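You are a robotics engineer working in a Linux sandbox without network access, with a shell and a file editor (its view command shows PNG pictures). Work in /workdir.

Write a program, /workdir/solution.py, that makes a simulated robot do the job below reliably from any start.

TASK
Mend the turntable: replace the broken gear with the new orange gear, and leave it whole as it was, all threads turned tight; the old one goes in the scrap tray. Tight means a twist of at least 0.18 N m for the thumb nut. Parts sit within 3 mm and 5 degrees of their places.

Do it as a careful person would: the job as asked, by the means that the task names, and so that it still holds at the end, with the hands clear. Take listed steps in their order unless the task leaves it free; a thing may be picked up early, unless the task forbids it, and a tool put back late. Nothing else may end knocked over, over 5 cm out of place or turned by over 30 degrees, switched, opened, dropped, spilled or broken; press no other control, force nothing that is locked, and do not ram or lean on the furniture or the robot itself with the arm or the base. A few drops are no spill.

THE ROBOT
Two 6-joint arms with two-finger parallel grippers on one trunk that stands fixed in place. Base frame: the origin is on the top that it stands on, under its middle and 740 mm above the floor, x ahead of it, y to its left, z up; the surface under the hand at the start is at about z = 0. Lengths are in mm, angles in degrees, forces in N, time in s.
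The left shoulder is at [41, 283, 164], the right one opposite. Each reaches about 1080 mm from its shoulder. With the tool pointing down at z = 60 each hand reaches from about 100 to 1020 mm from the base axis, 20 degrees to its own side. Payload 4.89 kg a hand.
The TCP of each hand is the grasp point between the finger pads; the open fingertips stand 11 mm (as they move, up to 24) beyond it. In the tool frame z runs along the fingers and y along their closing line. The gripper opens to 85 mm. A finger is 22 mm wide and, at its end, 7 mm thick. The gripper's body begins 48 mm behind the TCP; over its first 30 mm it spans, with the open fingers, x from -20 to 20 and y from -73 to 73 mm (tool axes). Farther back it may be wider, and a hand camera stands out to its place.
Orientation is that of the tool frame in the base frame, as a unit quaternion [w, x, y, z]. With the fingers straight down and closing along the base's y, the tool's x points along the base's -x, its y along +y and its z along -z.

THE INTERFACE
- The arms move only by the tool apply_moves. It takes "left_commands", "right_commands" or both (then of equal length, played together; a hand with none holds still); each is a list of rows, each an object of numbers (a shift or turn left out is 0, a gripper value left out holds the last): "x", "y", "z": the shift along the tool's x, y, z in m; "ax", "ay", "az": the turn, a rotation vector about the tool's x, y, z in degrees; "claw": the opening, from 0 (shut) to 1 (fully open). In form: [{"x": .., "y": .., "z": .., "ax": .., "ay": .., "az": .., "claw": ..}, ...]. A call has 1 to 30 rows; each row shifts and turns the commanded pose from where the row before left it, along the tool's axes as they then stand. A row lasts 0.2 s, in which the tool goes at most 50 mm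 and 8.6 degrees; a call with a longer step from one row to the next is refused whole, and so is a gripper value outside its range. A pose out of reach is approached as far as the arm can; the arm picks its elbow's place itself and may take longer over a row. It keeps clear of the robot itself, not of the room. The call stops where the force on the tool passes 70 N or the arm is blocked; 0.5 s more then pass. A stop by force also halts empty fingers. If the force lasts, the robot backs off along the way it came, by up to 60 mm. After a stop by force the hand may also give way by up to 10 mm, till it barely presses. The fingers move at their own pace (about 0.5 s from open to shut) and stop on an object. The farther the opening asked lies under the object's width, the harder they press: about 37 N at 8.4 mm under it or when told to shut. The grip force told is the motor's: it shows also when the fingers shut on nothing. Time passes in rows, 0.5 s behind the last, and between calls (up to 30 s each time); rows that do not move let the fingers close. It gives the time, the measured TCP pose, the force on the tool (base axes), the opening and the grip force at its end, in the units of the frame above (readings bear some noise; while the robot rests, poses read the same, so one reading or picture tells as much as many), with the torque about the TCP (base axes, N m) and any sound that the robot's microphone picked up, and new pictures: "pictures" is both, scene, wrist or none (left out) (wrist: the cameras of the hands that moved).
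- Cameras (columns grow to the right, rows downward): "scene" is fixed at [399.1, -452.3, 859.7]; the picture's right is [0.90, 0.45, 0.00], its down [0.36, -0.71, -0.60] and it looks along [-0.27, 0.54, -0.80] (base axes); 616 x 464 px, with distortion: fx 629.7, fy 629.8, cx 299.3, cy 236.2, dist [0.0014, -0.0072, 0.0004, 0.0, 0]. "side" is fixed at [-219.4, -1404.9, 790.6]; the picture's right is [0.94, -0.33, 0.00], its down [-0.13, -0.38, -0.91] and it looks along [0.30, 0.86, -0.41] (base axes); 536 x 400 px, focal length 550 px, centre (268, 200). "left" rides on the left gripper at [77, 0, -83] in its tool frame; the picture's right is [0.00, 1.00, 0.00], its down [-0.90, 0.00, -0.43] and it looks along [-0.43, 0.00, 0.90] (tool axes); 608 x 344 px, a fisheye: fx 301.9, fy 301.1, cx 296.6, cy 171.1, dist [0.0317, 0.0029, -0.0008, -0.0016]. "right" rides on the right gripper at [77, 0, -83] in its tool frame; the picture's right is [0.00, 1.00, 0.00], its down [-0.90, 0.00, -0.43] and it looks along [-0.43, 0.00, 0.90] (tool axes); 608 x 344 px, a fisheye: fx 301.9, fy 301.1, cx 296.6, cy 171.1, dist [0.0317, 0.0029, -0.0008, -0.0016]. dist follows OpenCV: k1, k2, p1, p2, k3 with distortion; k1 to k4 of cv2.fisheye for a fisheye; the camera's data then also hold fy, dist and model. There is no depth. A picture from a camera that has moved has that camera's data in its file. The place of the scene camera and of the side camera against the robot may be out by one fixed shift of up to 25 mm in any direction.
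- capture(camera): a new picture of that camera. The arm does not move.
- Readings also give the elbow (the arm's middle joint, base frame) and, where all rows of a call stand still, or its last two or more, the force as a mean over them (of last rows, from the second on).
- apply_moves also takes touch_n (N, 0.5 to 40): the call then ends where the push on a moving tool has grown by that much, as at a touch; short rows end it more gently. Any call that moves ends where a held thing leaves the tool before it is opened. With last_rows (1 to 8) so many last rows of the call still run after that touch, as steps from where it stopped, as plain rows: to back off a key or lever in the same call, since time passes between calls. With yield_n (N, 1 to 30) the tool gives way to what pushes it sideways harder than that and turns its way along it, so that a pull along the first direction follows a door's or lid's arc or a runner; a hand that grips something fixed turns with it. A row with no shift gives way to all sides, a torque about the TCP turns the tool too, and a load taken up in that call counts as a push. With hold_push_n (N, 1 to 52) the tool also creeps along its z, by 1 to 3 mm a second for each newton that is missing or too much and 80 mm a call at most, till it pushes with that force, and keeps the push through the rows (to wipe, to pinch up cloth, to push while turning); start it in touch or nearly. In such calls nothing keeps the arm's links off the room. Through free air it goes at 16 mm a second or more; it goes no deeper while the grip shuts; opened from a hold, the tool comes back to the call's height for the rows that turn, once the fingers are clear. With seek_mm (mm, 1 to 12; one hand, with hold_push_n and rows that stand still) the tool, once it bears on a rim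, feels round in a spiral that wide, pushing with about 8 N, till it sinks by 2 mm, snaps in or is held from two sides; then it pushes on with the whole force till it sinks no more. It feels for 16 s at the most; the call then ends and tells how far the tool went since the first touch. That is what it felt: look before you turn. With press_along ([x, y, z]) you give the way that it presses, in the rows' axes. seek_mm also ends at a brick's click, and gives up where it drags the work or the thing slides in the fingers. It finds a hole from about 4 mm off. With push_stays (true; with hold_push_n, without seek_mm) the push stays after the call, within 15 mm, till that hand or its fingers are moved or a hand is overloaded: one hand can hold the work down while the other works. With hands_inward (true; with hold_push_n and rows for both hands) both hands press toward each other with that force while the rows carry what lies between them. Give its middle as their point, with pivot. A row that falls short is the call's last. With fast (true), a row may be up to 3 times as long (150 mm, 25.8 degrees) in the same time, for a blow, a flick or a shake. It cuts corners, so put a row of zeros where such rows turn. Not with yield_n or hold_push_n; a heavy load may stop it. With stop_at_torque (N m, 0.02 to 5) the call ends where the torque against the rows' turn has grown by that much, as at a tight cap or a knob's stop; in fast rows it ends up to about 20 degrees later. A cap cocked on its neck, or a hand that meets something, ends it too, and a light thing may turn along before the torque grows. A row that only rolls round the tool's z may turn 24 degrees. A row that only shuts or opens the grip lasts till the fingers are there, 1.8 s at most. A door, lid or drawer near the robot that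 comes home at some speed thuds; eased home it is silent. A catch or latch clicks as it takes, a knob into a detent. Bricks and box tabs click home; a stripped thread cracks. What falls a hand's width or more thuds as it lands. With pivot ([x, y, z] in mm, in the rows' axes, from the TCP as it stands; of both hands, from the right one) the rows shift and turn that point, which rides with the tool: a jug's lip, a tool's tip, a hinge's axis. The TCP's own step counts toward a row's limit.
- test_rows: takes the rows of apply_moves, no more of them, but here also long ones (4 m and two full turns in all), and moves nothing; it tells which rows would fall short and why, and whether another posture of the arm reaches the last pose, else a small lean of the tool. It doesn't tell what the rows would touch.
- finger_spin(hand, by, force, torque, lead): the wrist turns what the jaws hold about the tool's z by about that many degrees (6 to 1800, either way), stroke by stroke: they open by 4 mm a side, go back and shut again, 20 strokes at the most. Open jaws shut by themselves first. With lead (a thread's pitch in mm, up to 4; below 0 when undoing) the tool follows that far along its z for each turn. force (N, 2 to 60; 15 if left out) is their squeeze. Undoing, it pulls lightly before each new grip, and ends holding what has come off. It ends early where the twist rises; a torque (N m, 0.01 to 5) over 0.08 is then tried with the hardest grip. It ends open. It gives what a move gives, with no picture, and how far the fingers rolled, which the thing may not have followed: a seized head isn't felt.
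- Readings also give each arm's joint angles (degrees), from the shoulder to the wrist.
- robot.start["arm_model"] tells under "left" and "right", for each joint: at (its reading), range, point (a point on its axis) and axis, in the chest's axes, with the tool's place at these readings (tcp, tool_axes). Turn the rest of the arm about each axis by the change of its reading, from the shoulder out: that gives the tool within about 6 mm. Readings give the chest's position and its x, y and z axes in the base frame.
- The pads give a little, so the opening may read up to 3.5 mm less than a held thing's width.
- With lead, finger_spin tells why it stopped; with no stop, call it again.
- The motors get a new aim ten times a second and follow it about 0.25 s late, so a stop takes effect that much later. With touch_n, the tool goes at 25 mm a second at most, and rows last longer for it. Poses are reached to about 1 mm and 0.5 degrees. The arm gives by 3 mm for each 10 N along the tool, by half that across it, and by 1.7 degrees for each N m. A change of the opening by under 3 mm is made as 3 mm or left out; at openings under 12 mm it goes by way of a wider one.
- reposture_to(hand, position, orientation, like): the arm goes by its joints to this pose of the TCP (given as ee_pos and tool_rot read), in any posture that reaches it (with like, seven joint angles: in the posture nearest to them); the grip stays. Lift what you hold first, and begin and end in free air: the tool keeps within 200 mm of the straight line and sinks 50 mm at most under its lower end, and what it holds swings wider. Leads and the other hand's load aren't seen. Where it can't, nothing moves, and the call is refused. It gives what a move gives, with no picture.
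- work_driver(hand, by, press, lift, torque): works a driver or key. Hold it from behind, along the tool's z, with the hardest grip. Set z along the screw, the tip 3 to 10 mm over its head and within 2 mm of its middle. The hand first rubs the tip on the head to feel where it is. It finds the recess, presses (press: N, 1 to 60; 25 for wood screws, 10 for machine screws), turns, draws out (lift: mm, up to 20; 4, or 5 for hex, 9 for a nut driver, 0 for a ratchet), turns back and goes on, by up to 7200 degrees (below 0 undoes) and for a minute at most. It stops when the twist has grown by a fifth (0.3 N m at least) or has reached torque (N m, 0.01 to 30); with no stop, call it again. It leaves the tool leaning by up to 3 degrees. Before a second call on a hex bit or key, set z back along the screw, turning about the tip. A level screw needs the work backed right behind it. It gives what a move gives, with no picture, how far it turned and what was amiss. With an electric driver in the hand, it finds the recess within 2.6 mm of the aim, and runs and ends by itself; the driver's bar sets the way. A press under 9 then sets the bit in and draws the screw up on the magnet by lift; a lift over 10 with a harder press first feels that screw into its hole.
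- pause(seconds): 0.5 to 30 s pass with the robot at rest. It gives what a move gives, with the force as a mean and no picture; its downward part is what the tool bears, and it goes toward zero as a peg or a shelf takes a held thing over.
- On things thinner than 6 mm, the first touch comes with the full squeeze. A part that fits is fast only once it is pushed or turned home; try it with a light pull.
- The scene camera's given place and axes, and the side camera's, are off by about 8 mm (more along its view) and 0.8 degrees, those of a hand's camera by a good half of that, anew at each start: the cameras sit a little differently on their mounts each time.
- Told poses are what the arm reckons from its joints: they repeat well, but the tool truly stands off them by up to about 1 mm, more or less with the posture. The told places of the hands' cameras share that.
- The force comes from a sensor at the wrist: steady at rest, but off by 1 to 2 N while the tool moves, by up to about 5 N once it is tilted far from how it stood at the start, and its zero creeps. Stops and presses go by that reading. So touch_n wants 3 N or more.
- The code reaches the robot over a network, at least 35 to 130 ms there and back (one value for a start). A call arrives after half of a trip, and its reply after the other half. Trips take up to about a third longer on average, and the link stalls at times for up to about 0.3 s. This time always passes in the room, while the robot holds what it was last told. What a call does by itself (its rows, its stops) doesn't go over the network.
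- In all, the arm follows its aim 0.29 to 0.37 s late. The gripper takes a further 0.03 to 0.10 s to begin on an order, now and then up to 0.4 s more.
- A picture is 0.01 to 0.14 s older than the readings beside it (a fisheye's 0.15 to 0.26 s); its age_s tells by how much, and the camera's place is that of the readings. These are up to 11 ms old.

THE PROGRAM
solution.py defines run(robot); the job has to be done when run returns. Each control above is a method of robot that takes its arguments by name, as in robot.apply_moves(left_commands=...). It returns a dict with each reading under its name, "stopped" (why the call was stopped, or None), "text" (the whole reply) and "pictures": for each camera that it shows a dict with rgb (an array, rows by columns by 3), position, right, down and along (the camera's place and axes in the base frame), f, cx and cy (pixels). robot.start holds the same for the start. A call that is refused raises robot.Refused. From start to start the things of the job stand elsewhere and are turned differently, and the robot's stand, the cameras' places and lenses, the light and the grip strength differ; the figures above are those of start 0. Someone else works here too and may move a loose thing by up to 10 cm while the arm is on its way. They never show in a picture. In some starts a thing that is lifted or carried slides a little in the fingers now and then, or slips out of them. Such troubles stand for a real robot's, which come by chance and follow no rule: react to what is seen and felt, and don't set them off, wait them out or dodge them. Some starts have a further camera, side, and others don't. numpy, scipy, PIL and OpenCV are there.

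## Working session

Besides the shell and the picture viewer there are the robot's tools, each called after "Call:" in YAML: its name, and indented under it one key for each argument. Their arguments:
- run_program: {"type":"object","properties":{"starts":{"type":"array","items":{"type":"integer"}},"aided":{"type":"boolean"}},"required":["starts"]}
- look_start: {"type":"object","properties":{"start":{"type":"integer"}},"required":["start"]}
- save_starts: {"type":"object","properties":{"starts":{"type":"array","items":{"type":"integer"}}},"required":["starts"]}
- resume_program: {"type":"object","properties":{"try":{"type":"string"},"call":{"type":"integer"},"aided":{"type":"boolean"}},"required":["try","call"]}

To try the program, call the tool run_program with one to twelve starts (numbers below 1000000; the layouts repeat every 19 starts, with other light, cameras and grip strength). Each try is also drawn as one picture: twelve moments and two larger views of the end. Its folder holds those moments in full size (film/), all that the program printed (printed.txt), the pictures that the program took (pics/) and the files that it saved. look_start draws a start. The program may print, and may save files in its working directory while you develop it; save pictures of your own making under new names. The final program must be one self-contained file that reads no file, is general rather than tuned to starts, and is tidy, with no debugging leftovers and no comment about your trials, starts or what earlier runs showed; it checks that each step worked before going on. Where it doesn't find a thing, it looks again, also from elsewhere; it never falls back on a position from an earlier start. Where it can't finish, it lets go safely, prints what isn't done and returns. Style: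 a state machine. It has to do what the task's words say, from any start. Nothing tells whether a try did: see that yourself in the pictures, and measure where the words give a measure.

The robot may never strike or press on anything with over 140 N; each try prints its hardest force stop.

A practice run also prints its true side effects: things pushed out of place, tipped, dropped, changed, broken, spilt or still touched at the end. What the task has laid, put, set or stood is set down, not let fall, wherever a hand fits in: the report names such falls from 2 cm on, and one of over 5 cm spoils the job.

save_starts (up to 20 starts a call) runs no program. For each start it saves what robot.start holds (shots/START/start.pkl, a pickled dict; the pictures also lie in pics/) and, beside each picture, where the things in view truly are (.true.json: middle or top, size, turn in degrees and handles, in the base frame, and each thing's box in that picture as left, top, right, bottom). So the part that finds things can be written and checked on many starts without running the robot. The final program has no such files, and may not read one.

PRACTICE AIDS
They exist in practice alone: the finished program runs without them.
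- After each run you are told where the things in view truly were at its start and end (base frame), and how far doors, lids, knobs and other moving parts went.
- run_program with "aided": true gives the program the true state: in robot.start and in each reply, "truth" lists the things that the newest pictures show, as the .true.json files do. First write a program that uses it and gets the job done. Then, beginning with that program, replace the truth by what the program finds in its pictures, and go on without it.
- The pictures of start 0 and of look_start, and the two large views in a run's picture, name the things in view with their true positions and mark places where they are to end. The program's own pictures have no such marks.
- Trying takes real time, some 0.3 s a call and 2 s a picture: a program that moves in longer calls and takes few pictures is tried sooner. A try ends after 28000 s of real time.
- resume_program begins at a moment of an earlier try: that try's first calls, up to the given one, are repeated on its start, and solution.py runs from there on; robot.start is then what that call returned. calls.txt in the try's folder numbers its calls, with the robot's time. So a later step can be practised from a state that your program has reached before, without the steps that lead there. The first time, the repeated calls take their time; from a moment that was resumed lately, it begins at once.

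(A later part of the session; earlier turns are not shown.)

```bash
cd /workdir/dev; cat p2_arm.py; cat hooks.py xdrop.py build.py
```

```text
# ---------------------------------------------------------------- the arms

FINGERS_DOWN = np.diag([-1.0, 1.0, -1.0])
NO_LEAN = np.zeros(3)
SHOULDER_Z, WRIST_OFFSET, WRIST_TWIST = 164.0, 133.0, 163.0
CAMERA_BACK, FINGER_HALF = 77.0, 11.0
OPEN = 85.0
FOLDED_Z = 480.0


class Stuck(Exception):
    """A step did not work; it may be tried again."""


def lost(part, why):
    """Mark a part as astray, so that it is looked for afresh, and give the setback to raise."""
    part.astray = True
    return Stuck(f'the {part.name} {why}')


class Arm:
    """One arm. Its aim is the pose that the robot was last told: a place, a yaw and a lean."""

    def __init__(self, robot, side):
        self.robot, self.side = robot, side
        self.outward = 1 if side == 'left' else -1
        self.base = np.array([60.0, 420.0 * self.outward, 0.0])
        self.mount = self.part = None
        self.gripped = 0.0
        self.read(robot.start)
        self.adopt()

    def read(self, reply):
        def value(name):
            return reply[f'{self.side}_{name}']

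        w, x, y, z = value('tool_rot')
        self.tool = Pose(np.array(value('ee_pos'), float), Rotation.from_quat([x, y, z, w]).as_matrix())
        self.force = np.array(reply.get(f'{self.side}_mean force', value('ft_force')), float)
        self.twist = value('moment')[2]
        self.opening = value('grip_width')
        joints = value('joint angles')
        rough = self.outward * (joints[6] - joints[0])
        self.true_yaw = rough + wrap(bearing(self.tool.R[:, 1]) - 90 - rough)

    def adopt(self):
        """Take the measured pose as the aim."""
        self.place, self.yaw = self.tool.p.copy(), self.true_yaw
        self.lean = self.yaw_and_lean(self.tool.R)[1]

    @staticmethod
    def axes(yaw, lean=NO_LEAN):
        return turn(lean) @ turn(UP * yaw) @ FINGERS_DOWN

    def pitched(self, yaw, pitch):
        """The tool's axes when it leans about its closing line; a positive pitch lifts the camera."""
        return self.axes(yaw, heading(yaw + 90) * pitch)

    def yaw_and_lean(self, axes):
        yaw = bearing(axes[:, 1]) - 90
        return yaw, Rotation.from_matrix(axes @ self.axes(yaw).T).as_rotvec(degrees=True)

    def plane(self, point):
        """The bearing of the arm's plane with the hand over this point; the wrist twists about it."""
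        reach = max(apart(point, self.base), WRIST_OFFSET)
        return bearing(point - self.base) + self.outward * math.degrees(math.asin(WRIST_OFFSET / reach))

    def allowed(self, point, yaw, period=360.0, near=None):
        """Of the yaws that differ from this one by whole periods, the nearest that the wrist allows."""
        plane = self.plane(point)
        options = sorted(yaw + period * np.arange(-30, 31), key=lambda y: abs(y - (self.yaw if near is None else near)))
        return next((y for y in options if abs(y - plane) <= WRIST_TWIST + 5), plane + wrap(yaw - plane))

    def within_reach(self, point):
        """The nearest point that is neither too close to the arm's base nor too far from it."""
        reach = apart(point, self.base)
        farthest = 100 + math.sqrt(790 ** 2 - (point[2] + 78) ** 2)
        return at_height(self.base + (point - self.base) * np.clip(reach, 280, farthest) / reach, point[2])

    def wrist(self, tool):
        """Points along the wrist: its last joint, its first, and on to the forearm."""
        joint = tool.at((0, 0, -242))
        out = heading(self.plane(joint) + 90 * self.outward)
        back = np.cross(out, tool.R[:, 2]) * self.outward
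        back /= np.linalg.norm(back)
        return np.array([joint + back * b + out * o for b, o in ((0, 0), (100, 0), (100, 75), (100, 140), (170, 130))])

    def reaches(self, point, yaw, lean):
        wrist = self.wrist(Pose(point, self.axes(yaw, lean)))
        return np.linalg.norm(wrist[1] - self.base - UP * SHOULDER_Z) < 800 and apart(wrist[0], self.base) > 240

    def balls(self, point, yaw, lean, opening):
        """The hand and the wrist as spheres: rows of x, y, z and radius."""
        tool, tip, half = Pose(point, self.axes(yaw, lean)), fingertip(opening), opening / 2
        hand = [(0, 0, -90, 42), (0, 0, -135, 45), (45, 0, -105, 20), (CAMERA_BACK, 0, -92, 28)]
        for s in (-1, 1):
            hand += [(-7, s * (half + 4), tip - 5, 5), (7, s * (half + 4), tip - 5, 5),
                     (0, s * (half + 8), tip - 24, 13), (0, s * (half + 18), tip - 48, 19), (0, s * 50, -65, 23)]
        hand = np.array(hand, float)
        hand[:, :3] = tool.at(hand[:, :3])
        return np.vstack([hand, [(*centre, 60) for centre in self.wrist(tool)]])

    def rows(self, path):
        rows, place, axes = [], self.place, self.axes(self.yaw, self.lean)
        for next_place, yaw, lean in path:
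            shift = (next_place - place) @ axes / 1000
            rotvec = Rotation.from_matrix(axes.T @ self.axes(yaw, lean)).as_rotvec(degrees=True)
            rows.append(dict(zip(('x', 'y', 'z', 'ax', 'ay', 'az'), map(float, (*shift, *rotvec)))))
            place, axes = next_place, self.axes(yaw, lean)
        return rows

    @property
    def aim(self):
        return self.place, self.yaw, self.lean

    @staticmethod
    def between(start, end, step, swing=8.0):
        """Even steps from one (place, yaw, lean) to another."""
        angle = abs(end[1] - start[1]) + np.linalg.norm(end[2] - start[2])
        count = max(1, math.ceil(np.linalg.norm(end[0] - start[0]) / step), math.ceil(angle / swing))
        return [tuple(a + (b - a) * t for a, b in zip(start, end)) for t in np.arange(1, count + 1) / count]

    def way(self, point, yaw, lean):
        """A level way from the aim to over a point. The tool leans only at its ends."""
        there = at_height(point, self.place[2])
        stops = [self.aim, (self.place, self.yaw, NO_LEAN), (there, yaw, NO_LEAN), (there, yaw, lean)]
        if max(np.linalg.norm(self.lean), np.linalg.norm(lean)) < 5:
            del stops[1:3]
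        return [self.aim] + [pose for start, end in zip(stops, stops[1:]) for pose in self.between(start, end, 28.0)]

    def send(self, rows, **options):
        try:
            reply = self.robot.apply_moves(**{f'{self.side}_commands': rows}, **options)
        except self.robot.Refused as refusal:
            raise Stuck(f'the robot refused a move: {refusal}') from refusal
        self.read(reply)
        return reply['stopped']

    def follow(self, path, opening=None, settle=0, **options):
        """Go along a path of (place, yaw, lean). Returns True if it was stopped on the way."""
        path = path + path[-1:] * settle
        for first in range(0, len(path), 30):
            piece = path[first:first + 30]
            rows = self.rows(piece)
            if opening is not None:
                rows[0]['claw'] = opening / OPEN
            stopped = self.send(rows, **options)
            self.update_aim(piece, stopped, 'hold_push_n' in options)
            self.check_hold()
            if stopped:
                return True
        return False

    def update_aim(self, path, stopped, pushed):
        start = self.place
        self.place, self.yaw, self.lean = path[-1]
        way = self.place - start
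        if stopped:
            self.yaw = self.true_yaw
            if np.linalg.norm(way) > 0.01:
                self.place = start + way * np.clip((self.tool.p - start) @ way / (way @ way), 0, 1)
        if pushed:
            self.place = at_height(self.place, self.tool.p[2] - 0.3 * self.force[2])
        if np.linalg.norm(self.tool.p - self.place) > 6 or abs(self.true_yaw - self.yaw) > 3:
            self.adopt()
        elif np.linalg.norm(self.force) < 2.5 and not stopped:
            self.place = self.place + min(0.35 + np.linalg.norm(way) / 250, 0.9) * (self.tool.p - self.place)
            self.yaw += 0.3 * (self.true_yaw - self.yaw)

    def check_hold(self):
        if self.part is not None and self.opening < self.gripped - 8:
            part, self.part = self.part, None
            part.pose = self.tool.carry(part.held)
            raise lost(part, 'slipped from the fingers')

    def glide(self, path, opening=None, settle=0, **options):
        """Go along a path to its end."""
        if self.follow(path, opening, settle, **options) or np.linalg.norm(self.tool.p - path[-1][0]) > 6:
            raise Stuck(f'the {self.side} hand did not get to {np.round(path[-1][0])}')

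    def move(self, point, yaw=None, lean=NO_LEAN, step=45.0, **options):
        """Go in a straight line. Returns True if a touch that was asked for ended it early."""
        path = self.between(self.aim, (np.array(point, float), self.yaw if yaw is None else yaw, lean), step)
        if 'touch_n' in options:
            return self.follow(path, **options)
        self.glide(path, **options)
        return False

    def rise(self, z, **options):
        return self.move(at_height(self.place, z), lean=self.lean, **options)

    def roll(self, yaw, climb=0.0, swing=23.9, **options):
        """Turn about the tool's own axis. Returns True if it was stopped on the way."""
        return self.follow(self.between(self.aim, (self.place + UP * climb, yaw, self.lean), 45.0, swing), **options)

    def folded(self, plane):
        """The hand's place when the arm is drawn in, high over its base."""
        return self.base + heading(plane) * 170 + heading(plane - 90 * self.outward) * WRIST_OFFSET + UP * FOLDED_Z

    def swing(self, plane):
        """Draw the arm in and turn it about its base."""
        start = self.plane(self.place)
        self.rise(FOLDED_Z)
        self.move(self.folded(start), start)
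        planes = np.linspace(start, plane, 2 + int(abs(plane - start) / 7))[1:]
        self.glide([(self.folded(p), p, NO_LEAN) for p in planes])

    def hover(self, point, yaw, lean=NO_LEAN):
        """Go to a pose exactly. Very small steps are not followed, so each correction starts from above."""
        for _ in range(3):
            self.follow([(point + UP * 2, yaw, lean), (point, yaw, lean)], settle=2)
            if apart(self.tool.p, point) < 0.45 and abs(self.true_yaw - yaw) < 0.3:
                break

    def grip(self, opening, settle=0):
        self.follow([self.aim], opening, settle)

    def view(self):
        picture = self.robot.capture(camera=self.side)['pictures'][self.side]
        return View(picture, self.tool, self.opening, self.mount)


# ---------------------------------------------------------------- the table

class Table:
    """A plan of the table: where bare mat was seen, and where the leaflet stands."""

    def __init__(self):
        self.grid = Grid((360, 0), (420, 700), 4.0)
        self.points = self.grid.points
        self.mat, self.paper = (np.zeros(self.points.shape[:2], bool) for _ in range(2))

    def note(self, view, housing):
        """Enter a picture. A steep view of a place replaces what was known of it."""
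        eye = view.camera.p
        slant = np.linalg.norm(self.points[..., :2] - eye[:2], axis=-1) / eye[2]
        seen = view.shows(self.points) & (slant < 1.8)
        for z in (0, 50, 85, 120):
            crossing = housing.local(eye + (self.points - eye) * (1 - z / eye[2]))
            seen &= (np.abs(crossing[..., 0]) > 118) | (np.abs(crossing[..., 1]) > (60 if z < 60 else 78))
        rgb = view.colours(self.points)
        mat = ndimage.binary_closing(is_colour(rgb, 'mat'), np.ones((3, 3)))
        paper = ndimage.binary_opening(is_colour(rgb, 'paper') & seen, np.ones((4, 4)))
        self.mat = np.where(seen & (slant < 0.8), mat, self.mat | (seen & mat))
        self.paper = (self.paper | paper) & ~self.mat

    def disc(self, centre, radius):
        return np.linalg.norm(self.points[..., :2] - centre[:2], axis=-1) <= radius + 2

    def box(self, pose, half):
        return np.all(np.abs(pose.local(self.points)[..., :2]) <= np.add(half, 2), axis=-1)

    def footprint(self, solid):
        sides = ConvexHull(solid[:, :2]).equations
        return np.all(self.points[..., :2] @ sides[:, :2].T + sides[:, 2] <= 2, axis=-1)

    def leaflet_heights(self):
        """The leaflet leans back: from its front edge it rises 2 mm for each mm."""
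        heights, row = np.zeros(self.mat.shape), np.zeros(self.mat.shape[1])
        for i in np.nonzero(self.points[:, 0, 0] > 250)[0]:
            behind = ~self.mat[i] & (self.paper[i] | (row > 0))
            heights[i] = row = np.where(behind, np.clip(row + 2 * self.grid.cell, 15, 270), 0)
        return ndimage.maximum_filter1d(heights, 15, axis=1)

    def far_edge(self):
        """Where the mat ends; a wall may stand behind it."""
        rows = np.nonzero(self.mat.sum(1) >= 20)[0]
        return self.points[rows[-1] if len(rows) else -1, 0, 0]

    def heights(self, housing, tray, parts):
        """How high things stand at each point of the plan."""
        shapes = [(self.disc(np.zeros(2), 75), 130), (self.disc(np.array([60, 420]), 78), 240),
                  (self.disc(np.array([60, -420]), 78), 150), (self.points[..., 0] > max(self.far_edge(), 680), 600)]
        if housing is not None:
            shapes += [(self.box(housing, PLATE_HALF), PLATE_Z), (self.box(housing, (70, 28)), TEETH_Z),
                       (self.box(housing, (97, 7)), STUD_Z), (self.disc(housing.at((SHAFT_U, 0, 0)), 10), SHAFT_Z)]
        if tray is not None:
            shapes += [(self.box(tray, (55, 45)), TRAY_FLOOR), (self.box(tray, (55, 45)) & ~self.box(tray, (46, 36)), 22)]
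        for part in parts:
            solids = [part.pose.at(solid) for solid in part.solids]
            shapes += [(self.footprint(solid), solid[:, 2].max()) for solid in solids]
        return np.max([self.leaflet_heights(), *(mask * height for mask, height in shapes)], axis=0)

    def columns(self, heights, balls):
        """For the things near some spheres: their level distances from each sphere, and their heights."""
        low, high = balls[:, :2].min(0) - 120, balls[:, :2].max(0) + 120
        near = (heights > 0) & np.all((self.points[..., :2] > low) & (self.points[..., :2] < high), axis=-1)
        return np.linalg.norm(balls[:, None, :2] - self.points[near][:, :2], axis=-1), heights[near]

    def clearance(self, heights, balls):
        level, tops = self.columns(heights, balls)
        return np.min(np.hypot(level, np.maximum(balls[:, 2:3] - tops, 0)) - balls[:, 3:], initial=100.0)

    def lift_needed(self, heights, balls, margin):
        """How far the spheres must rise to clear everything by this margin."""
        level, tops = self.columns(heights, balls)
        room = (balls[:, 3:] + margin) ** 2 - level ** 2
        return np.max(np.where(room > 0, tops + np.sqrt(np.abs(room)) - balls[:, 2:3], 0), initial=0.0)


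# ======== dev hooks
import pickle as _pk, builtins as _bi, traceback as _tb, functools as _ft, time as _tm, base64 as _b64, zlib as _zl
def log(*a):
    with open('log.txt','a') as f: _bi.print(*a,file=f)
def print(*a):
    log('PRINT',*a); _bi.print(*a)
def _f(x):
    if isinstance(x,Pose): return 'P(%.1f,%.1f,%.1f y%.1f t%.1f)'%(*x.p,x.yaw,x.tilt)
    if isinstance(x,Part): return x.name
    if isinstance(x,Silhouette): return 'S%s'%x.view.n
    if isinstance(x,Grip): return 'G'+_f([x.point,x.yaw,x.lean,x.width])
    if isinstance(x,Arm): return x.side
    if isinstance(x,View): return 'V%s'%getattr(x,'n','')
    if isinstance(x,(float,np.floating)): return '%.2f'%x
    if isinstance(x,np.ndarray): return '('+','.join('%.2f'%v for v in x)+')' if x.ndim==1 and len(x)<8 else 'arr'
    if isinstance(x,(list,tuple)): return '['+' '.join(_f(v) for v in x[:8])+']'
    if callable(x): return 'fn'
    return str(x)[:40]
class Spy:
    def __init__(s,robot): s.r=robot; s.start=robot.start; s.Refused=robot.Refused; s.n=CALL0; s.truth=None; s.t=0; s.arms={}
    def __getattr__(s,name):
        fn=getattr(s.r,name)
        def call(**k):
            r=fn(**k); s.n+=1
            if name=='capture':
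                s.truth=r.get('truth'); s.campos=r['pictures'][k['camera']]['position']; return r
            if name=='test_rows': log('  test',r['text'][:200]); return r
            h='left' if 'left_commands' in k or k.get('hand')=='left' else 'right'; s.t=r['time']
            o={a:b for a,b in k.items() if 'commands' not in a}
            ex={a:b for a,b in r.items() if not a.startswith(('left','right','chest','stopped')) and a not in ('text','time','truth','pictures','head pan, tilt')}
            w,x,y,z=r[h+'_tool_rot']; R=Rotation.from_quat([x,y,z,w]).as_matrix(); q=r[h+'_joint angles']
            f=r.get(h+'_mean force',r[h+'_ft_force'])
            log('  #%d %.1f %s n%d'%(s.n,r['time'],h[0],len(k.get(h+'_commands',[]))),*r[h+'_ee_pos'],'y%.1f'%(bearing(R[:,1])-90),'f %.1f %.1f %.1f'%tuple(f),'mz',r[h+'_moment'][2],'w',r[h+'_grip_width'],'g%.0f'%r[h+'_grasp_force'],o or '',ex or '',('STOP '+r['stopped'].split('): ')[-1][:(22 if 'changed by as much' in r['stopped'] else 300)]) if r['stopped'] else '')
            a=s.arms.get(h)
            if a is not None and a.part is not None and r.get('truth'):
                p=np.array(r[h+'_ee_pos']); c=[t for t in r['truth'] if 'centre' in t and t['name']==TRUE[a.part.name]]
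                if c:
                    t=min(c,key=lambda t:np.linalg.norm(np.array(t['centre'])-p))
                    log('     inhand',a.part.name,_f((np.array(t['centre'])-p)@R),'dyaw %.0f'%wrap(t['yaw']-bearing(R[:,1])+90),'tilt',t['tilt'])
            return r
        return call
TRUE={'platter':'dotted platter','bridge':'blue bridge','near nut':'thumb nut','far nut':'thumb nut','broken gear':'broken gear','new gear':'orange gear'}
_depth=0
def _trace(owner,name,args=True):
    fn=owner[name] if isinstance(owner,dict) else getattr(owner,name)
    def g(*a,**k):
        global _depth
        _depth+=isinstance(owner,dict)
        try: r=fn(*a,**k)
        finally: _depth-=isinstance(owner,dict)
        if not _depth: log(' ',name,*([_f(x) for x in a if not isinstance(x,Job)] if args else []),'=>',_f(r))
        return r
    if isinstance(owner,dict): owner[name]=g
    else: setattr(owner,name,g)
for _n in ('fit_outline','fit_dots','tooth_phase','calibrate','spot_tray','spot_part','carve','fit_silhouettes','fit_face','find_bores','fit_at_bore'): _trace(globals(),_n)
for _n in ('parking_place','seen_height','measure_hex','stray_grip','lies_well','insert','screw_down'): _trace(Job,_n)
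_view=Arm.view
def _v(self):
    v=_view(self); v.n=self.robot.n; self.robot.arms[self.side]=self
    with open('views.pkl','ab') as f: _pk.dump((v.n,self.side,self.robot.campos,v.tool.p,v.tool.R,v.opening,self.mount,self.part and (self.part.name,self.part.held.p,self.part.held.R),self.robot.truth),f)
    if self.robot.truth and self.part is not None:
        for t in self.robot.truth:
            if 'centre' in t and np.linalg.norm(np.array(t['centre'])-v.tool.p)<45 and t['name']!='turntable housing': log('  truth',t['name'],t['centre'],t['yaw'],t['tilt'])
    return v
Arm.view=_v
def _plain(x):
    if isinstance(x,Pose): return ('Pose',x.p,x.R)
    return x
def _back(x): return Pose(x[1],x[2]) if isinstance(x,tuple) and len(x)==3 and isinstance(x[0],str) and x[0]=='Pose' else x
def _enter(self,state):
    sp=self.right.robot; log('STATE',state,'call',sp.n,'t',sp.t,'housing',_f(self.housing),'cpu %.0f'%_tm.process_time())
    if sp.truth: log('  truth',[(t['name'],t['centre'],t['yaw'],t['tilt']) for t in sp.truth if 'centre' in t and t['name'] not in ('leaflet','filament spool','stepper motor')])
    d=dict(state=state,job={k:_plain(v) for k,v in vars(self).items() if not isinstance(v,(Arm,Part,Table,list,dict,set,tuple))},
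           parts=[{k:_plain(v) for k,v in vars(p).items() if k in ('pose','held','astray')} for p in self.parts],table=(self.table.mat,self.table.paper),
           arms=[(a.mount,a.place,a.yaw,a.lean,a.part and self.parts.index(a.part)+1) for a in (self.right,self.left)])
    with open('state_%03d.pkl'%sp.n,'wb') as f: _pk.dump(d,f)
Job.enter=_enter
_ls=Job.locate_stray
def _locate_stray(self,part):
    sp=self.right.robot; n0=sp.n; ok=False
    info=dict(name=part.name,last=_plain(part.pose),housing=_plain(self.housing),tray=_plain(self.tray),parts=[_plain(p.pose) for p in self.parts],table=(self.table.mat,self.table.paper))
    try: _ls(self,part); ok=True
    finally:
        tr=[(t['centre'],t['tilt']) for t in (sp.truth or []) if 'centre' in t and t['name']==TRUE[part.name]]
        c=part.pose.at(UP*part.height/2); tr=sorted(tr,key=lambda t:np.linalg.norm(t[0]-c))[:1]
        log('STRAY',part.name,'calls',n0,sp.n,'est' if ok else 'FAILED',_f(c),'tilt %.0f'%part.pose.tilt,'true',tr,'cpu %.0f'%_tm.process_time())
        with open('strays.pkl','ab') as f: _pk.dump((n0,sp.n,info),f)
Job.locate_stray=_locate_stray
def run(robot):
    sp=Spy(robot); job=Job(sp)
    try:
        if RESUME:
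            d=_pk.loads(_zl.decompress(_b64.b64decode(RESUME)))
            for k,v in d['job'].items(): setattr(job,k,_back(v))
            for p,s in zip(job.parts,d['parts']):
                for k,v in s.items(): setattr(p,k,_back(v))
            job.table.mat,job.table.paper=d['table']
            for a,s in zip((job.right,job.left),d['arms']): a.mount,a.place,a.yaw,a.lean=s[:4]; a.part=job.parts[s[4]-1] if s[4] else None
            EXTRA(job) if 'EXTRA' in globals() else job.run(d['state'])
        else: EXTRA(job) if 'EXTRA' in globals() else job.run()
    except Exception:
        log(_tb.format_exc()); _bi.print(_tb.format_exc()[-600:])

DROP_P, DROP_MAX = {'platter':0.15,'near nut':0.25,'far nut':0.25,'bridge':0.4,'broken gear':0.8,'new gear':0.7}, 1
_travel, _rows = Job.travel, Arm.rows
def _drop_travel(self, arm, point, *a, **k):
    key = arm.part and (arm.part.name, self._state)
    if key and arm.side=='right' and not arm.part.astray and self._dropped.get(key, 0) < DROP_MAX and apart(point, arm.place) > 60:
        self._dropped[key] = self._dropped.get(key, 0) + 1
        if self._rng.random() < DROP_P[arm.part.name]:
            glide, n, share = arm.glide, [0], self._rng.random()
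            def bad(path, opening=None, settle=0, **o):
                if apart(path[-1][0], arm.place) < 30: return glide(path, opening, settle, **o)
                del arm.glide
                i = int(share * len(path) * 0.95); piece = (path + path[-1:] * 3)[:i + 3]
                for j in range(0, max(0, len(piece) - 30), 30): arm.follow(piece[j:j + 30]); piece = piece[30:]; i -= 30
                rows = arm.rows(piece); rows[max(i, 0)]['claw'] = (arm.opening + 8) / OPEN
                log('INJECT', arm.part.name, _f(piece[max(i, 0)][0]))
                part, arm.part = arm.part, None
                arm.send(rows); arm.update_aim(piece, None, False); arm.rise(arm.place[2] + 25); arm.grip(0); arm.part = part; arm.check_hold()
            arm.glide = bad
    return _travel(self, arm, point, *a, **k)
Job.travel = _drop_travel
_enter2 = Job.enter
def _enter3(self, state):
    self._state = state; _enter2(self, state)
Job.enter = _enter3
Job._dropped, Job._state = {}, ''
_init = Job.__init__
def _init2(self, robot):
    _init(self, robot); Job._rng = np.random.default_rng(int(robot.start['pictures']['right']['rgb'].sum()) + SEED)
Job.__init__ = _init2
SEED = 3
#!/usr/bin/env python3
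"""build.py [final] | [-r state.pkl] [-x extra.py]"""
import sys,base64,zlib,re,ast
D='/workdir/dev/'
src=''.join(open(D+f).read() for f in ('p1_vision.py','p2_arm.py','p3_job.py'))
a=sys.argv[1:]
if a!=['final']:
    res,call='',0
    if '-r' in a:
        f=a[a.index('-r')+1]; res=base64.b64encode(zlib.compress(open(f,'rb').read())).decode(); call=int(re.findall(r'state_(\d+)',f)[0])
    src+='\nRESUME=%r\nCALL0=%d\n'%(res,call)+open(D+'hooks.py').read()
    if '-x' in a: src+=open(a[a.index('-x')+1]).read()
ast.parse(src); open('/workdir/solution.py','w').write(src); print('built',len(src.splitlines()))
```

```bash
cd /workdir/dev; cat p1_vision.py | sed -n 1,340p
```

```text
"""Mend the turntable: take it apart, swap the broken gear for the new one, put it together again.

Lengths are in mm and angles in degrees, in the robot's base frame unless said otherwise.
"""
import math
from dataclasses import dataclass
from itertools import combinations, product

import cv2
import numpy as np
from scipy import ndimage
from scipy.optimize import least_squares
from scipy.spatial import ConvexHull
from scipy.spatial.transform import Rotation

UP = np.array([0.0, 0.0, 1.0])

# The turntable, along its bridge from the middle of the housing (u) and above the table (z).
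PLATE_HALF, PLATE_Z = (107.3, 49.8), 50.0
PINION_U, PIN_U, SHAFT_U, STUD_U = -43.2, -6.8, 40.0, 90.0
TEETH_Z, PIN_Z, STUD_Z, SHAFT_Z = 62.0, 87.0, 98.0, 120.0
PINION_TEETH, GEAR_TEETH, TEAL_TEETH = 10, 14, 18
BRIDGE_HALF = (104.0, 18.0)
DOT_RINGS, DOT_HEIGHT = (57.25, 40.3), 6.6
THREAD_PITCH, THREAD_START = 1.0, 6.5
TRAY_FLOOR = 4.0


# ---------------------------------------------------------------- geometry

def wrap(angle, period=360.0):
    return (angle + period / 2) % period - period / 2


def turn(rotvec):
    return Rotation.from_rotvec(rotvec, degrees=True).as_matrix()


def heading(angle):
    return np.array([math.cos(math.radians(angle)), math.sin(math.radians(angle)), 0.0])


def bearing(vector):
    return math.degrees(math.atan2(vector[1], vector[0]))


def at_height(point, z):
    return np.array([point[0], point[1], z], float)


def leaning(axis, yaw):
    """The axes of a thing with this yaw that is tipped till its z lies along this axis."""
    return Rotation.align_vectors([axis], [UP])[0].as_matrix() @ turn(UP * yaw)


def apart(a, b):
    return math.hypot(a[0] - b[0], a[1] - b[1])


@dataclass
class Pose:
    """The middle of a thing's underside and its axes."""
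    p: np.ndarray
    R: np.ndarray

    @classmethod
    def level(cls, point, yaw=0.0):
        return cls(np.array(point, float), turn(UP * yaw))

    @property
    def yaw(self):
        return bearing(self.R[:, 0])

    @property
    def tilt(self):
        return math.degrees(math.acos(np.clip(self.R[2, 2], -1, 1)))

    def at(self, local):
        return self.p + np.asarray(local, float) @ self.R.T

    def local(self, points):
        return (np.asarray(points, float) - self.p) @ self.R

    def carry(self, inner):
        return Pose(self.at(inner.p), self.R @ inner.R)

    def relative(self, outer):
        return Pose(self.local(outer.p), self.R.T @ outer.R)


# An outline is an array of rows: a point on an edge and the edge's outward normal.

def circle(radius, z, u=0.0, count=36):
    normals = np.array([heading(a) for a in np.arange(count) * 360 / count])
    return np.hstack([normals * radius + [u, 0, z], normals])


def polygon(corners, z, spacing):
    rows = []
    for a, b in zip(corners, np.roll(corners, -1, axis=0)):
        side = np.subtract(b, a)
        count = max(4, int(np.hypot(*side) / spacing))
        normal = heading(bearing(side) - 90)
        rows += [[*(a + side * t), z, *normal] for t in (np.arange(count) + 1) / (count + 1)]
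    return np.array(rows)


def rectangle(half, z, spacing):
    return polygon(np.array([(1, 1), (-1, 1), (-1, -1), (1, -1)]) * half, z, spacing)


PLATE_OUTLINE = rectangle(PLATE_HALF, PLATE_Z, 4.0)
HEX_OUTLINE = polygon(np.array([heading(30 + 60 * k)[:2] * 7.4 for k in range(6)]), 0.0, 1.0)
TRAY_OUTLINE = rectangle((54.5, 44.5), 22.0, 5.0)
PLATTER_DOTS = np.array([heading(30 * k + 15 * ring) * DOT_RINGS[ring] + UP * DOT_HEIGHT
                         for ring in (0, 1) for k in range(12)])


# A solid is an array of points whose convex hull it is.

def cylinder(radius, bottom, top, u=0.0):
    return np.vstack([circle(radius, bottom, u, 24)[:, :3], circle(radius, top, u, 24)[:, :3], [u, 0, bottom]])


def block(half, bottom, top):
    return np.array([(x, y, z) for x in np.linspace(-half[0], half[0], 15) for y in (-half[1], 0, half[1])
                     for z in (bottom, top)])


@dataclass(eq=False)
class Part:
    """A loose part: its shape (widest solid first), its edges, its seat in the turntable and how it is gripped.

    The fingers take it where it is `width` across, with their tips `tip` above its underside.
    """
    name: str
    colour: str
    solids: tuple
    outline: np.ndarray
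    seat: tuple
    width: float
    tip: float
    underside: np.ndarray = None
    pose: Pose = None
    held: Pose = None
    astray: bool = False

    def __post_init__(self):
        self.points = np.vstack(self.solids)
        self.radius, self.height = self.points[:, 0].max(), self.points[:, 2].max()
        self.waist = UP * (self.solids[0][:, 2].min() + self.solids[0][:, 2].max()) / 2


def make_gear(name, colour):
    outline = np.vstack([circle(11.1, 26.0), circle(4.0, 26.0, count=24)])
    underside = np.vstack([circle(17.5, 0.0), circle(4.0, 0.0, count=24)])
    return Part(name, colour, (cylinder(22.5, 0, 12), cylinder(11.0, 12, 26)), outline,
                (PIN_U, 0.0, PLATE_Z), 22.0, 14.0, underside)


def make_nut(name, u):
    outline = np.vstack([circle(12.8, 16.0), circle(3.0, 16.0, count=20)])
    underside = np.vstack([circle(12.8, 4.0), circle(9.0, 0.0, count=24), circle(3.0, 0.0, count=20)])
    return Part(name, 'brass', (cylinder(13.0, 4, 16), cylinder(9.0, 0, 4)), outline, (u, 0.0, 86.0), 26.0, 2.0,
                underside)


def make_bridge():
    holes = [circle(r, 9.0, u, n) for r, u, n in
             ((3.3, -STUD_U, 12), (4.0, PIN_U, 20), (11.0, SHAFT_U, 28), (3.3, STUD_U, 12))]
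    outline = np.vstack([rectangle(BRIDGE_HALF, 9.0, 5.0), *holes])
    return Part('bridge', 'blue', (block(BRIDGE_HALF, 0, 9),), outline, (0.0, 0.0, 77.0), 36.0, 1.2)


def make_platter():
    return Part('platter', 'black', (cylinder(68.0, 0, 7), cylinder(23.0, 7, 25)), circle(68.0, 7.0),
                (SHAFT_U, 0.0, 107.0), 46.0, 10.0)


def fingertip(opening):
    """How far the fingertips stand beyond the TCP at this opening."""
    swing = math.asin((37.0 - (85.0 - opening) / 2) / 57.5)
    return 11.0 + 57.5 * (math.cos(swing) - 0.766)


# ---------------------------------------------------------------- pictures

class View:
    """A picture of a hand's fisheye camera, with the tool's pose and opening when it was taken."""

    def __init__(self, picture, tool, opening, mount):
        self.rgb = picture['rgb'].astype(np.float32)
        self.focal = np.array([picture['f'], picture.get('fy', picture['f'])])
        self.centre = np.array([picture['cx'], picture['cy']])
        self.dist = np.array(picture.get('dist', np.zeros(4)), float)[:4]
        self.told = Pose(tool.p, np.column_stack([picture['right'], picture['down'], picture['along']]))
        self.tool, self.opening = tool, opening
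        self.correct(np.append(self.told.local(picture['position']), np.zeros(3)) if mount is None else mount)

    def correct(self, mount):
        """Set the camera's place from the TCP and its turn from the told axes, both in those axes."""
        self.mount, self.camera = mount, self.told.carry(Pose(mount[:3], turn(mount[3:])))
        return self

    def stretch(self, angle):
        return 1 + angle ** 2 * np.polyval(self.dist[::-1], angle ** 2)

    def project(self, points):
        c = self.camera.local(points)
        off_axis = np.hypot(c[..., 0], c[..., 1]) + 1e-9
        angle = np.minimum(np.arctan2(off_axis, c[..., 2]), 1.5)
        return c[..., :2] * (angle * self.stretch(angle) / off_axis)[..., None] * self.focal + self.centre

    def rays(self, pixels):
        flat = (pixels - self.centre) / self.focal
        angle = bent = np.hypot(flat[..., 0], flat[..., 1])[..., None] + 1e-9
        for _ in range(6):
            angle = bent / self.stretch(angle)
        return np.concatenate([flat * np.sin(angle) / bent, np.cos(angle)], -1) @ self.camera.R.T

    def on_plane(self, pixels, z):
        rays = self.rays(pixels)
        return self.camera.p + rays * ((z - self.camera.p[2]) / rays[..., 2:])

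    def colours(self, points):
        """The colours seen at a two-dimensional array of points."""
        pixels = self.project(points).astype(np.float32)
        return cv2.remap(self.rgb, pixels, None, cv2.INTER_LINEAR, borderMode=cv2.BORDER_REPLICATE)

    def shows(self, points):
        """Which points lie in the picture and not behind the fingers."""
        pixels = self.project(points)
        seen = np.all((pixels > 4) & (pixels < np.array(self.rgb.shape[1::-1]) - 5), axis=-1)
        eye, local = self.tool.local(self.camera.p), self.tool.local(points)
        for x in (13.0, 0.0, -13.0):
            share = (eye[0] - x) / np.maximum(eye[0] - local[..., 0], 1e-6)
            crossing = eye + (local - eye) * share[..., None]
            rise = fingertip(self.opening) + 2 - crossing[..., 2]
            out = np.abs(crossing[..., 1]) - self.opening / 2
            seen &= ~((share < 1.02) & (rise > 0) & (out > -1.5) & (out < 11 + 0.9 * rise))
        return seen


class Grid:
    """A level grid of points around a middle, to turn pictures into plans."""

    def __init__(self, middle, half, cell):
        self.cell = cell
        x, y = (np.arange(-h, h + cell / 2, cell) + m for h, m in zip(np.broadcast_to(half, 2), middle))
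        self.points = np.stack([*np.meshgrid(x, y, indexing='ij'), np.zeros((len(x), len(y)))], -1)

    def at(self, z):
        return self.points + UP * z

    def read(self, plan, points):
        index = (np.asarray(points)[..., :2] - self.points[0, 0, :2]) / self.cell
        return ndimage.map_coordinates(plan, np.moveaxis(index, -1, 0), order=1, mode='constant')


def is_colour(rgb, name):
    """Sort pixels by their ratios of red and blue to green, which shade changes little."""
    rgb = np.maximum(rgb, 0) + 6.0
    red, blue = np.log(rgb[..., 0] / rgb[..., 1]), np.log(rgb[..., 2] / rgb[..., 1])
    plain = (np.abs(red) < 0.17) & (np.abs(blue) < 0.22) & (red + blue > -0.2)
    bright = rgb.mean(-1)
    return {
        'mat': (red < -0.08) & (blue < -0.05) & (red + blue < -0.2) & (red - blue > -0.4) & (red - blue < 0.25),
        'teal': (red < -0.3) & (red - blue < -0.35) & (blue < 0.15),
        'blue': (blue > 0.22) & (blue - red > 0.4),
        'brass': (blue < -0.38) & (red > -0.02) & (red < 0.43) & (red + 0.55 * blue < 0),
        'orange': (red > 0.33) & (blue < -0.25) & (red + 0.45 * blue > 0.05),
        'red': (red > 0.33) & (blue > -0.22),
        'grey': plain,
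        'black': plain & (bright < 95),
        'paper': (np.abs(red) < 0.15) & (blue > -0.3) & (blue < 0.12) & (red > -0.07) & (bright > 90),
    }[name]


# ---------------------------------------------------------------- fitting outlines

def placed(outline, pose):
    return pose.at(outline[:, :3]), outline[:, 3:] @ pose.R.T


def sweep(view, outline, pose, span, turns=(0.0,), cell=1.0):
    """The pose near this one at which the outline lies best on steps in colour."""
    shifts = Grid((0, 0), span, cell).points.reshape(-1, 1, 3)
    best = (-1.0, pose)
    for angle in turns:
        turned = Pose(pose.p, turn(UP * angle) @ pose.R)
        points, normals = placed(outline, turned)
        seen = view.shows(points)
        if not seen.any():
            continue
        points, normals = points[seen] + shifts, normals[seen] * cell
        steps = np.linalg.norm(view.colours(points + normals) - view.colours(points - normals), axis=-1)
        score = np.sqrt(np.minimum(steps, 120)).mean(1)
        if score.max() > best[0]:
            best = (score.max(), Pose(pose.p + shifts[score.argmax(), 0], turned.R))
    return best[1]


def trace(view, points, normals, reach):
    """How far along each normal the strongest step in colour lies, and whether it is a clear one."""
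    spacing = 0.15
    offsets = np.arange(-reach - 1.2, reach + 1.2, spacing)
    strip = view.colours(points[:, None] + offsets[:, None] * normals[:, None])
    slope = np.linalg.norm(ndimage.gaussian_filter1d(strip, 0.4 / spacing, axis=1, order=1), axis=-1) / spacing
    peak = np.where(np.abs(offsets) <= reach, slope, 0).argmax(1).clip(1, len(offsets) - 2)
    before, top, after = (slope[np.arange(len(peak)), peak + k] for k in (-1, 0, 1))
    nudge = np.clip(0.5 * (after - before) / np.maximum(2 * top - before - after, 1e-6), -1, 1)
    return offsets[peak] + nudge * spacing, (top > 5) & (top >= before) & (top >= after)


def fit_outline(views, outline, pose, shifts, turns=(), reaches=(2.5, 1.5, 1.0)):
    """Refine a pose along the given shifts and about the given axes.

    Returns the pose and the share of the visible outline that then lies on edges.
    """
    shifts, turns = np.reshape(shifts, (-1, 3)), np.reshape(turns, (-1, 3))

    def moved(x):
        return Pose(pose.p + x[:len(shifts)] @ shifts, turn(x[len(shifts):] @ turns) @ pose.R)

    x, share = np.zeros(len(shifts) + len(turns)), 0.0
    for reach in reaches:
        local, planes, levels, visible = [], [], [], 0
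        points, normals = placed(outline, moved(x))
        for view in views:
            seen = view.shows(points)
            if not seen.any():
                continue
            offsets, clear = trace(view, points[seen], normals[seen], reach)
            edge = (points[seen] + offsets[:, None] * normals[seen])[clear]
            plane = np.cross(edge - view.camera.p, np.cross(moved(x).R[:, 2], normals[seen][clear]))
            plane /= np.linalg.norm(plane, axis=1, keepdims=True)
            local.append(outline[seen][clear, :3])
            planes.append(plane)
            levels.append(plane @ view.camera.p)
            visible += seen.sum()
```

```bash
cd /workdir/dev; cat p1_vision.py | sed -n 340,661p
```

```text
            visible += seen.sum()
        if sum(map(len, local)) < 12:
            return pose, 0.0
        local, planes, levels = map(np.concatenate, (local, planes, levels))

        def misses(x):
            return (moved(x).at(local) * planes).sum(1) - levels

        x = least_squares(lambda x: np.append(misses(x), 0.02 * x), x, loss='cauchy', f_scale=0.15 * reach).x
        share = np.count_nonzero(np.abs(misses(x)) < 0.45) / visible
    return moved(x), share


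LEVEL = np.eye(3)[:2]


def tooth_phase(view, centre, teeth, radii, colour):
    """The bearing of one of a gear's teeth, and how clearly they show (0 to 1)."""
    angles = np.arange(0, 360, 1.0)
    ring = centre + np.array([[heading(a) * r for a in angles] for r in np.linspace(*radii, 4)])
    tooth = is_colour(view.colours(ring), colour).mean(0)
    seen = view.shows(ring).all(0)
    if seen.sum() < 90:
        return 0.0, 0.0
    wave = np.mean((tooth[seen] - tooth[seen].mean()) * np.exp(1j * teeth * np.radians(angles[seen])))
    return math.degrees(np.angle(wave)) / teeth, abs(wave) * math.pi


# ---------------------------------------------------------------- the platter's dots

def disc_kernel(size):
    return cv2.getStructuringElement(cv2.MORPH_ELLIPSE, (size, size))


def spot_centres(lift, mask):
    """The pixel centres of a mask's small round patches, weighted by how far they stand out."""
    count, labels, boxes, _ = cv2.connectedComponentsWithStats(mask.astype(np.uint8))
    centres = []
    for label in range(1, count):
        x, y, w, h, area = boxes[label]
        inside = min(x, y, mask.shape[1] - x - w, mask.shape[0] - y - h) >= 3
        if inside and 6 <= area <= 500 and area > 0.5 * w * h and max(w, h) < 3 * min(w, h):
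            box = np.s_[y - 2:y + h + 2, x - 2:x + w + 2]
            weight = np.clip(2 * lift[box] / np.percentile(lift[box][labels[box] == label], 80) - 0.5, 0, 1)
            rows, columns = np.mgrid[box]
            centres.append([np.average(columns, weights=weight), np.average(rows, weights=weight)])
    return np.reshape(centres, (-1, 2))


def find_dots(view):
    """Small bright spots on a dark ground."""
    grey = view.rgb.mean(-1)
    ground = cv2.morphologyEx(cv2.GaussianBlur(grey, (0, 0), 1.0), cv2.MORPH_OPEN, disc_kernel(27))
    return spot_centres(grey - ground, (grey - ground > 35) & (ground < 105))


def match_dots(view, pixels, pose, tolerance):
    """Pairs of a seen dot's pixel and the platter's dot that it is."""
    rays = view.rays(pixels)
    towards = pose.at(PLATTER_DOTS) - view.camera.p
    gaps = np.linalg.norm(np.cross(rays[:, None], towards[None]), axis=-1)
    if not len(pixels):
        return pixels, PLATTER_DOTS[:0]
    near = gaps.min(0) < tolerance
    return pixels[gaps.argmin(0)[near]], PLATTER_DOTS[near]


def fit_dots(view, pose, shifts, turns, tolerance=4.0):
    """Refine the platter's pose from its dots. Returns the pose and how many dots agree."""
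    shifts, turns, pixels = np.reshape(shifts, (-1, 3)), np.reshape(turns, (-1, 3)), find_dots(view)

    def moved(x):
        return Pose(pose.p + x[:len(shifts)] @ shifts, turn(x[len(shifts):] @ turns) @ pose.R)

    x = np.zeros(len(shifts) + len(turns))
    for gate in (tolerance, 3.0):
        seen, dots = match_dots(view, pixels, moved(x), gate)
        if len(seen) < 6:
            return pose, 0
        x = least_squares(lambda x: (view.project(moved(x).at(dots)) - seen).ravel(), x,
                          loss='soft_l1', f_scale=0.5).x
    return moved(x), len(match_dots(view, pixels, moved(x), 1.2)[0])


def spot_platter(view, z):
    """The platter's pose if it lies level at about this height in the picture, else None."""
    pixels = find_dots(view)
    pixels = pixels[view.rays(pixels)[:, 2] < -0.3]
    spots = view.on_plane(pixels, z + DOT_HEIGHT)
    best = (9, None)
    for i, j in zip(*np.nonzero(np.triu(np.linalg.norm(spots[:, None] - spots, axis=-1) < 33, 1))):
        chord = spots[j] - spots[i]
        if np.linalg.norm(chord) < 26.5:
            continue
        for side in (-90, 90):
            middle = (spots[i] + spots[j]) / 2 + heading(bearing(chord) + side) * DOT_RINGS[0] * 0.966
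            pose = Pose.level(at_height(middle, z), wrap(bearing(spots[i] - middle), 30))
            count = np.count_nonzero(np.linalg.norm(pose.at(PLATTER_DOTS)[:, None] - spots, axis=-1).min(1) < 5)
            if count > best[0]:
                best = (count, pose)
    if best[1] is None:
        return None
    return fit_dots(view, best[1], LEVEL, UP, 6.0)[0]


def calibrate(views, z):
    """The hand camera's mounting error and the platter's pose, from several pictures of it."""
    found = [(view, spot_platter(view, z)) for view in views]
    found = [(view, pose) for view, pose in found if pose is not None]
    if len(found) < 5:
        return None
    yaw = found[-1][1].yaw
    pairs = [(view, *match_dots(view, find_dots(view), Pose.level(pose.p, yaw + wrap(pose.yaw - yaw, 30)), 4.0))
             for view, pose in found]

    def misses(x):
        pose = Pose.level(at_height(x, z), x[2])
        return np.concatenate([(view.correct(x[3:]).project(pose.at(dots)) - seen).ravel()
                               for view, seen, dots in pairs])

    start = np.array([*found[-1][1].p[:2], yaw, *views[0].mount])
    x = least_squares(misses, start, loss='soft_l1', f_scale=0.3).x
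    if np.median(np.abs(misses(x))) > 0.5:
        return None
    return x[3:], Pose.level(at_height(x, z), x[2])


# ---------------------------------------------------------------- loose things on the table

def blobs(view, colour, z, middle, span, areas):
    """Patches of one colour at a height, as (pose along the patch, length, width, share of mat around it)."""
    grid = Grid(middle, span, 1.5)
    points = grid.at(z)
    rgb = view.colours(points)
    seen = view.shows(points) & (np.linalg.norm(points - view.camera.p, axis=-1) < 2.3 * (view.camera.p[2] - z))
    mask = ndimage.binary_closing(is_colour(rgb, colour) & seen, iterations=2)
    labels, _ = ndimage.label(ndimage.binary_opening(ndimage.binary_fill_holes(mask), iterations=2))
    mat, found = is_colour(rgb, 'mat') | is_colour(rgb, 'red'), []
    for label, size in enumerate(np.bincount(labels.ravel())):
        if label and areas[0] <= size * grid.cell ** 2 <= areas[1]:
            patch = labels == label
            centre, sides, angle = cv2.minAreaRect(points[patch][:, :2].astype(np.float32))
            gap = ndimage.distance_transform_edt(~patch) * grid.cell
            around = (gap > 5) & (gap < 16) & seen
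            pose = Pose.level(at_height(centre, 0), angle + 90 * (sides[1] > sides[0]))
            found.append((pose, max(sides), min(sides), mat[around].mean() if around.any() else 0.0))
    return found


def spot_part(view, part, middle, span):
    """Rough poses of what looks like this part lying on the mat."""
    if part.name == 'platter':
        pose = spot_platter(view, 0.0)
        return [] if pose is None else [pose]
    if part.name == 'bridge':
        return [pose for pose, length, width, mat in blobs(view, 'blue', 7.0, middle, span, (4000, 12000))
                if 150 < length < 240 and width < 60 and mat > 0.3]
    disc = math.pi * part.radius ** 2
    return [pose for pose, length, width, mat in blobs(view, part.colour, 9.0, middle, span, (0.5 * disc, 3 * disc))
            if length < 2 * part.radius + 35 and width > 1.3 * part.radius and mat > 0.4]


def spot_tray(view, middle, span):
    return [pose for pose, length, width, _ in blobs(view, 'red', 16.0, middle, span, (7000, 16000))
            if 100 < length < 150 and 80 < width < 125]


def refine_part(view, part, pose):
    """The exact pose of a level part from a rough one, and how well it fits (0 to 1)."""
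    if part.name == 'platter':
        pose, count = fit_dots(view, pose, LEVEL, UP)
        return pose, count / 20
    if part.name == 'bridge':
        ways = [Pose.level(pose.p, pose.yaw + flip) for flip in (0, 180)]
        ways = [sweep(view, part.outline, way, 6, np.arange(-2, 2.5)) for way in ways]
        return max((fit_outline([view], part.outline, way, LEVEL, UP) for way in ways), key=lambda fit: fit[1])
    return fit_outline([view], part.outline, sweep(view, part.outline, pose, 7, cell=0.7), LEVEL, (), (1.5, 1.0))


# ---------------------------------------------------------------- parts that lie anyhow

ANYHOW = np.eye(3), np.eye(3)
WIDE_REACHES = 3.0, 2.0, 1.2, 1.0


def find_bores(views, colour):
    """Places where the pictures agree on a dark spot with this colour around it, the clearest first."""
    sights = []
    for view in views:
        grey = view.rgb.mean(-1)
        ground = cv2.morphologyEx(cv2.GaussianBlur(grey, (0, 0), 1.0), cv2.MORPH_CLOSE, disc_kernel(19))
        sights.append((view, view.rays(spot_centres(ground - grey, grey < 0.55 * ground))))
    bores = []
    for (one, rays), (other, others) in combinations(sights, 2):
        between, across = other.camera.p - one.camera.p, np.cross(rays[:, None], others)
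        size = np.linalg.norm(across, axis=-1) + 1e-9
        lengths = (np.cross(between, others) * across).sum(-1) / size ** 2
        points = (one.camera.p + rays[:, None] * lengths[..., None])[np.abs(across @ between) < 1.5 * size]
        for point in points[(points[:, 2] > 10) & (points[:, 2] < 135)]:
            rings = point + np.array([circle(radius, 0.0, count=12)[:, :3] for radius in (1.5, 6.5)])
            rgb = np.array([view.colours(rings) for view in views])
            darkness = 1 - rgb[:, 0].mean((1, 2)) / (rgb[:, 1].mean(-1).min(-1) + 1)
            if np.median(is_colour(rgb[:, 1], colour).mean(1)) > 0.45:
                bores.append((np.maximum(darkness, 0).sum(), point))
    bores = [point for _, point in sorted(bores, key=lambda bore: -bore[0])]
    return [bore for i, bore in enumerate(bores) if all(np.linalg.norm(bore - other) > 4 for other in bores[:i])]


def fit_at_bore(views, part, bore):
    """The pose of a nut or gear that shows one of its faces around this bore, and how well it fits."""
    fits = []
    for tip in 25 * np.vstack([np.zeros(3), LEVEL, -LEVEL]):
        top, bottom = turn(tip), turn(tip) @ turn([180, 0, 0])
        fits += [fit_outline(views, part.outline, Pose(bore - top[:, 2] * part.height, top), *ANYHOW, WIDE_REACHES),
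                 fit_outline(views, part.underside, Pose(bore, bottom), *ANYHOW, WIDE_REACHES)]
    return max(fits, key=lambda fit: fit[1])


class Silhouette:
    """The patches of a part's colour in a picture, without those of known things of the same colour."""

    def __init__(self, view, part, lookalikes):
        self.view, self.part = view, part
        pixels = np.moveaxis(np.indices(view.rgb.shape[1::-1], float), 0, -1).swapaxes(0, 1)
        unsure = (~view.shows(view.camera.p + view.rays(pixels) * 400)).astype(np.uint8)
        for solid in lookalikes:
            cv2.fillConvexPoly(unsure, cv2.convexHull(view.project(solid).round().astype(np.int32)), 1)
        self.unsure = ndimage.binary_dilation(unsure, iterations=3)
        mask = ndimage.binary_opening(is_colour(view.rgb, part.colour) & ~self.unsure)
        disc = disc_kernel(15 if 'gear' in part.name else 3)
        self.mask = ndimage.binary_fill_holes(cv2.morphologyEx(mask.astype(np.uint8), cv2.MORPH_CLOSE, disc))
        self.eye = self.distance = self.rim = None

    def covers(self, points):
        pixels = self.view.project(points)
        return ndimage.map_coordinates(self.mask, [pixels[..., 1], pixels[..., 0]], order=0)

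    def flat(self, points):
        local = self.eye.local(points)
        return local[:, :2] * self.distance / local[:, 2:]

    def face(self, middle):
        """Trace the rim of the patches around a point, as seen in a plane across the line of sight."""
        camera = self.view.camera
        sight = middle - camera.p
        self.distance = np.linalg.norm(sight)
        self.eye = Pose(camera.p, leaning(sight, 0.0))
        sure = ~ndimage.binary_dilation(self.unsure, iterations=2)
        rims = [np.zeros((0, 2))]
        for contour in cv2.findContours(self.mask.astype(np.uint8), cv2.RETR_EXTERNAL, cv2.CHAIN_APPROX_NONE)[0]:
            pixels = contour[:, 0]
            rim = self.flat(camera.p + self.view.rays(pixels.astype(float)))
            if len(rim) > 20 and np.linalg.norm(rim.mean(0)) < self.part.radius + 10:
                rims.append(rim[sure[pixels[:, 1], pixels[:, 0]]][::1 + len(rim) // 100])
        self.rim = np.vstack(rims)

    def misses(self, pose):
        """How far each point of the rim lies outside the part at this pose."""
        gaps = []
        for solid in self.part.solids:
            hull = cv2.convexHull(self.flat(pose.at(solid)).astype(np.float32), returnPoints=False)[:, 0]
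            corners = self.flat(pose.at(solid[hull]))
            normals = (np.roll(corners, -1, axis=0) - corners)[:, ::-1] * [1, -1]
            normals /= np.linalg.norm(normals, axis=1, keepdims=True) + 1e-9
            gaps.append((self.rim @ normals.T - (corners * normals).sum(1)).max(1))
        return np.min(gaps, axis=0) + 0.4


def carve(silhouettes, part, near, possible):
    """The middles of lumps of possible space, about as big as the part, that most silhouettes cover."""
    space = np.stack([Grid(near[:2], 170, 3.0).at(z) for z in np.arange(2, 135, 3.0)])
    votes = sum(silhouette.covers(space).astype(int) for silhouette in silhouettes) * possible(space[0])
    middles = []
    for needed in range(len(silhouettes), 1, -1):
        labels, _ = ndimage.label(votes >= needed)
        sizes = np.bincount(labels.ravel())
        for label in np.argsort(-sizes)[1:12]:
            middle = space[labels == label].mean(0)
            if 80 <= sizes[label] <= part.radius ** 3 and all(apart(middle, other) > part.radius for other in middles):
                middles.append(middle)
    return middles[:4]


def fit_silhouettes(silhouettes, part, middle):
    """The pose at which a part casts these silhouettes, and the share of their rims that it explains."""
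    for silhouette in silhouettes:
        silhouette.face(middle)
    if sum(len(silhouette.rim) for silhouette in silhouettes) < 40:
        return None, 0.0

    def posed(x, axes):
        axes = turn(x[3:]) @ axes
        return Pose(middle + x[:3] - axes @ part.waist, axes)

    def misses(x, axes):
        pose = posed(x, axes)
        sunk = min(pose.at(part.points)[:, 2].min(), 0.0)
        return np.concatenate([*(silhouette.misses(pose) for silhouette in silhouettes), np.full(30, sunk), 0.002 * x])

    tilts = (0, 35) if part.radius > 50 else (0, 45, 90, 135, 180)
    starts = [turn(UP * yaw) @ turn([0, tilt, 0]) for tilt in tilts for yaw in range(0, 360, 45)]
    scale = np.array([1, 1, 1, *[57 / part.radius] * 3])
    fits = [(least_squares(misses, np.zeros(6), args=(axes,), loss='cauchy', f_scale=3.0, x_scale=3 * scale,
                           max_nfev=12), axes) for axes in starts]
    fits = [(least_squares(misses, fit.x, args=(axes,), loss='cauchy', f_scale=0.7, x_scale=scale, max_nfev=25), axes)
            for fit, axes in sorted(fits, key=lambda pair: pair[0].cost)[:12]]
    fit, axes = min(fits, key=lambda pair: pair[0].cost)
    return posed(fit.x, axes), np.mean(np.abs(fit.fun[:-36]) < 1.5)


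def fit_face(views, part, pose):
    """Refine a flat part's pose by the face that shows. A platter without dots lies upside down."""
    over = Pose(2 * part.waist, turn([180, 0, 0]))
    up = pose if pose.tilt < 90 else pose.carry(over)
    if part.name == 'bridge':
        found, share = max((fit_outline(views, part.outline, up.carry(Pose.level(np.zeros(3), yaw)), *ANYHOW,
                                        WIDE_REACHES) for yaw in (0, 180)), key=lambda fit: fit[1])
        return found if share > 0.5 else up
    found, count = max((fit_dots(view, start.carry(Pose.level(np.zeros(3), yaw)), *ANYHOW, 6.0)
                        for view, start, yaw in product(views, (up, up.carry(over)), (0, 10, 20))
                        if start.local(view.camera.p)[2] > 0), key=lambda fit: fit[1], default=(up, 0))
    return found if count >= 9 else up.carry(over)
```

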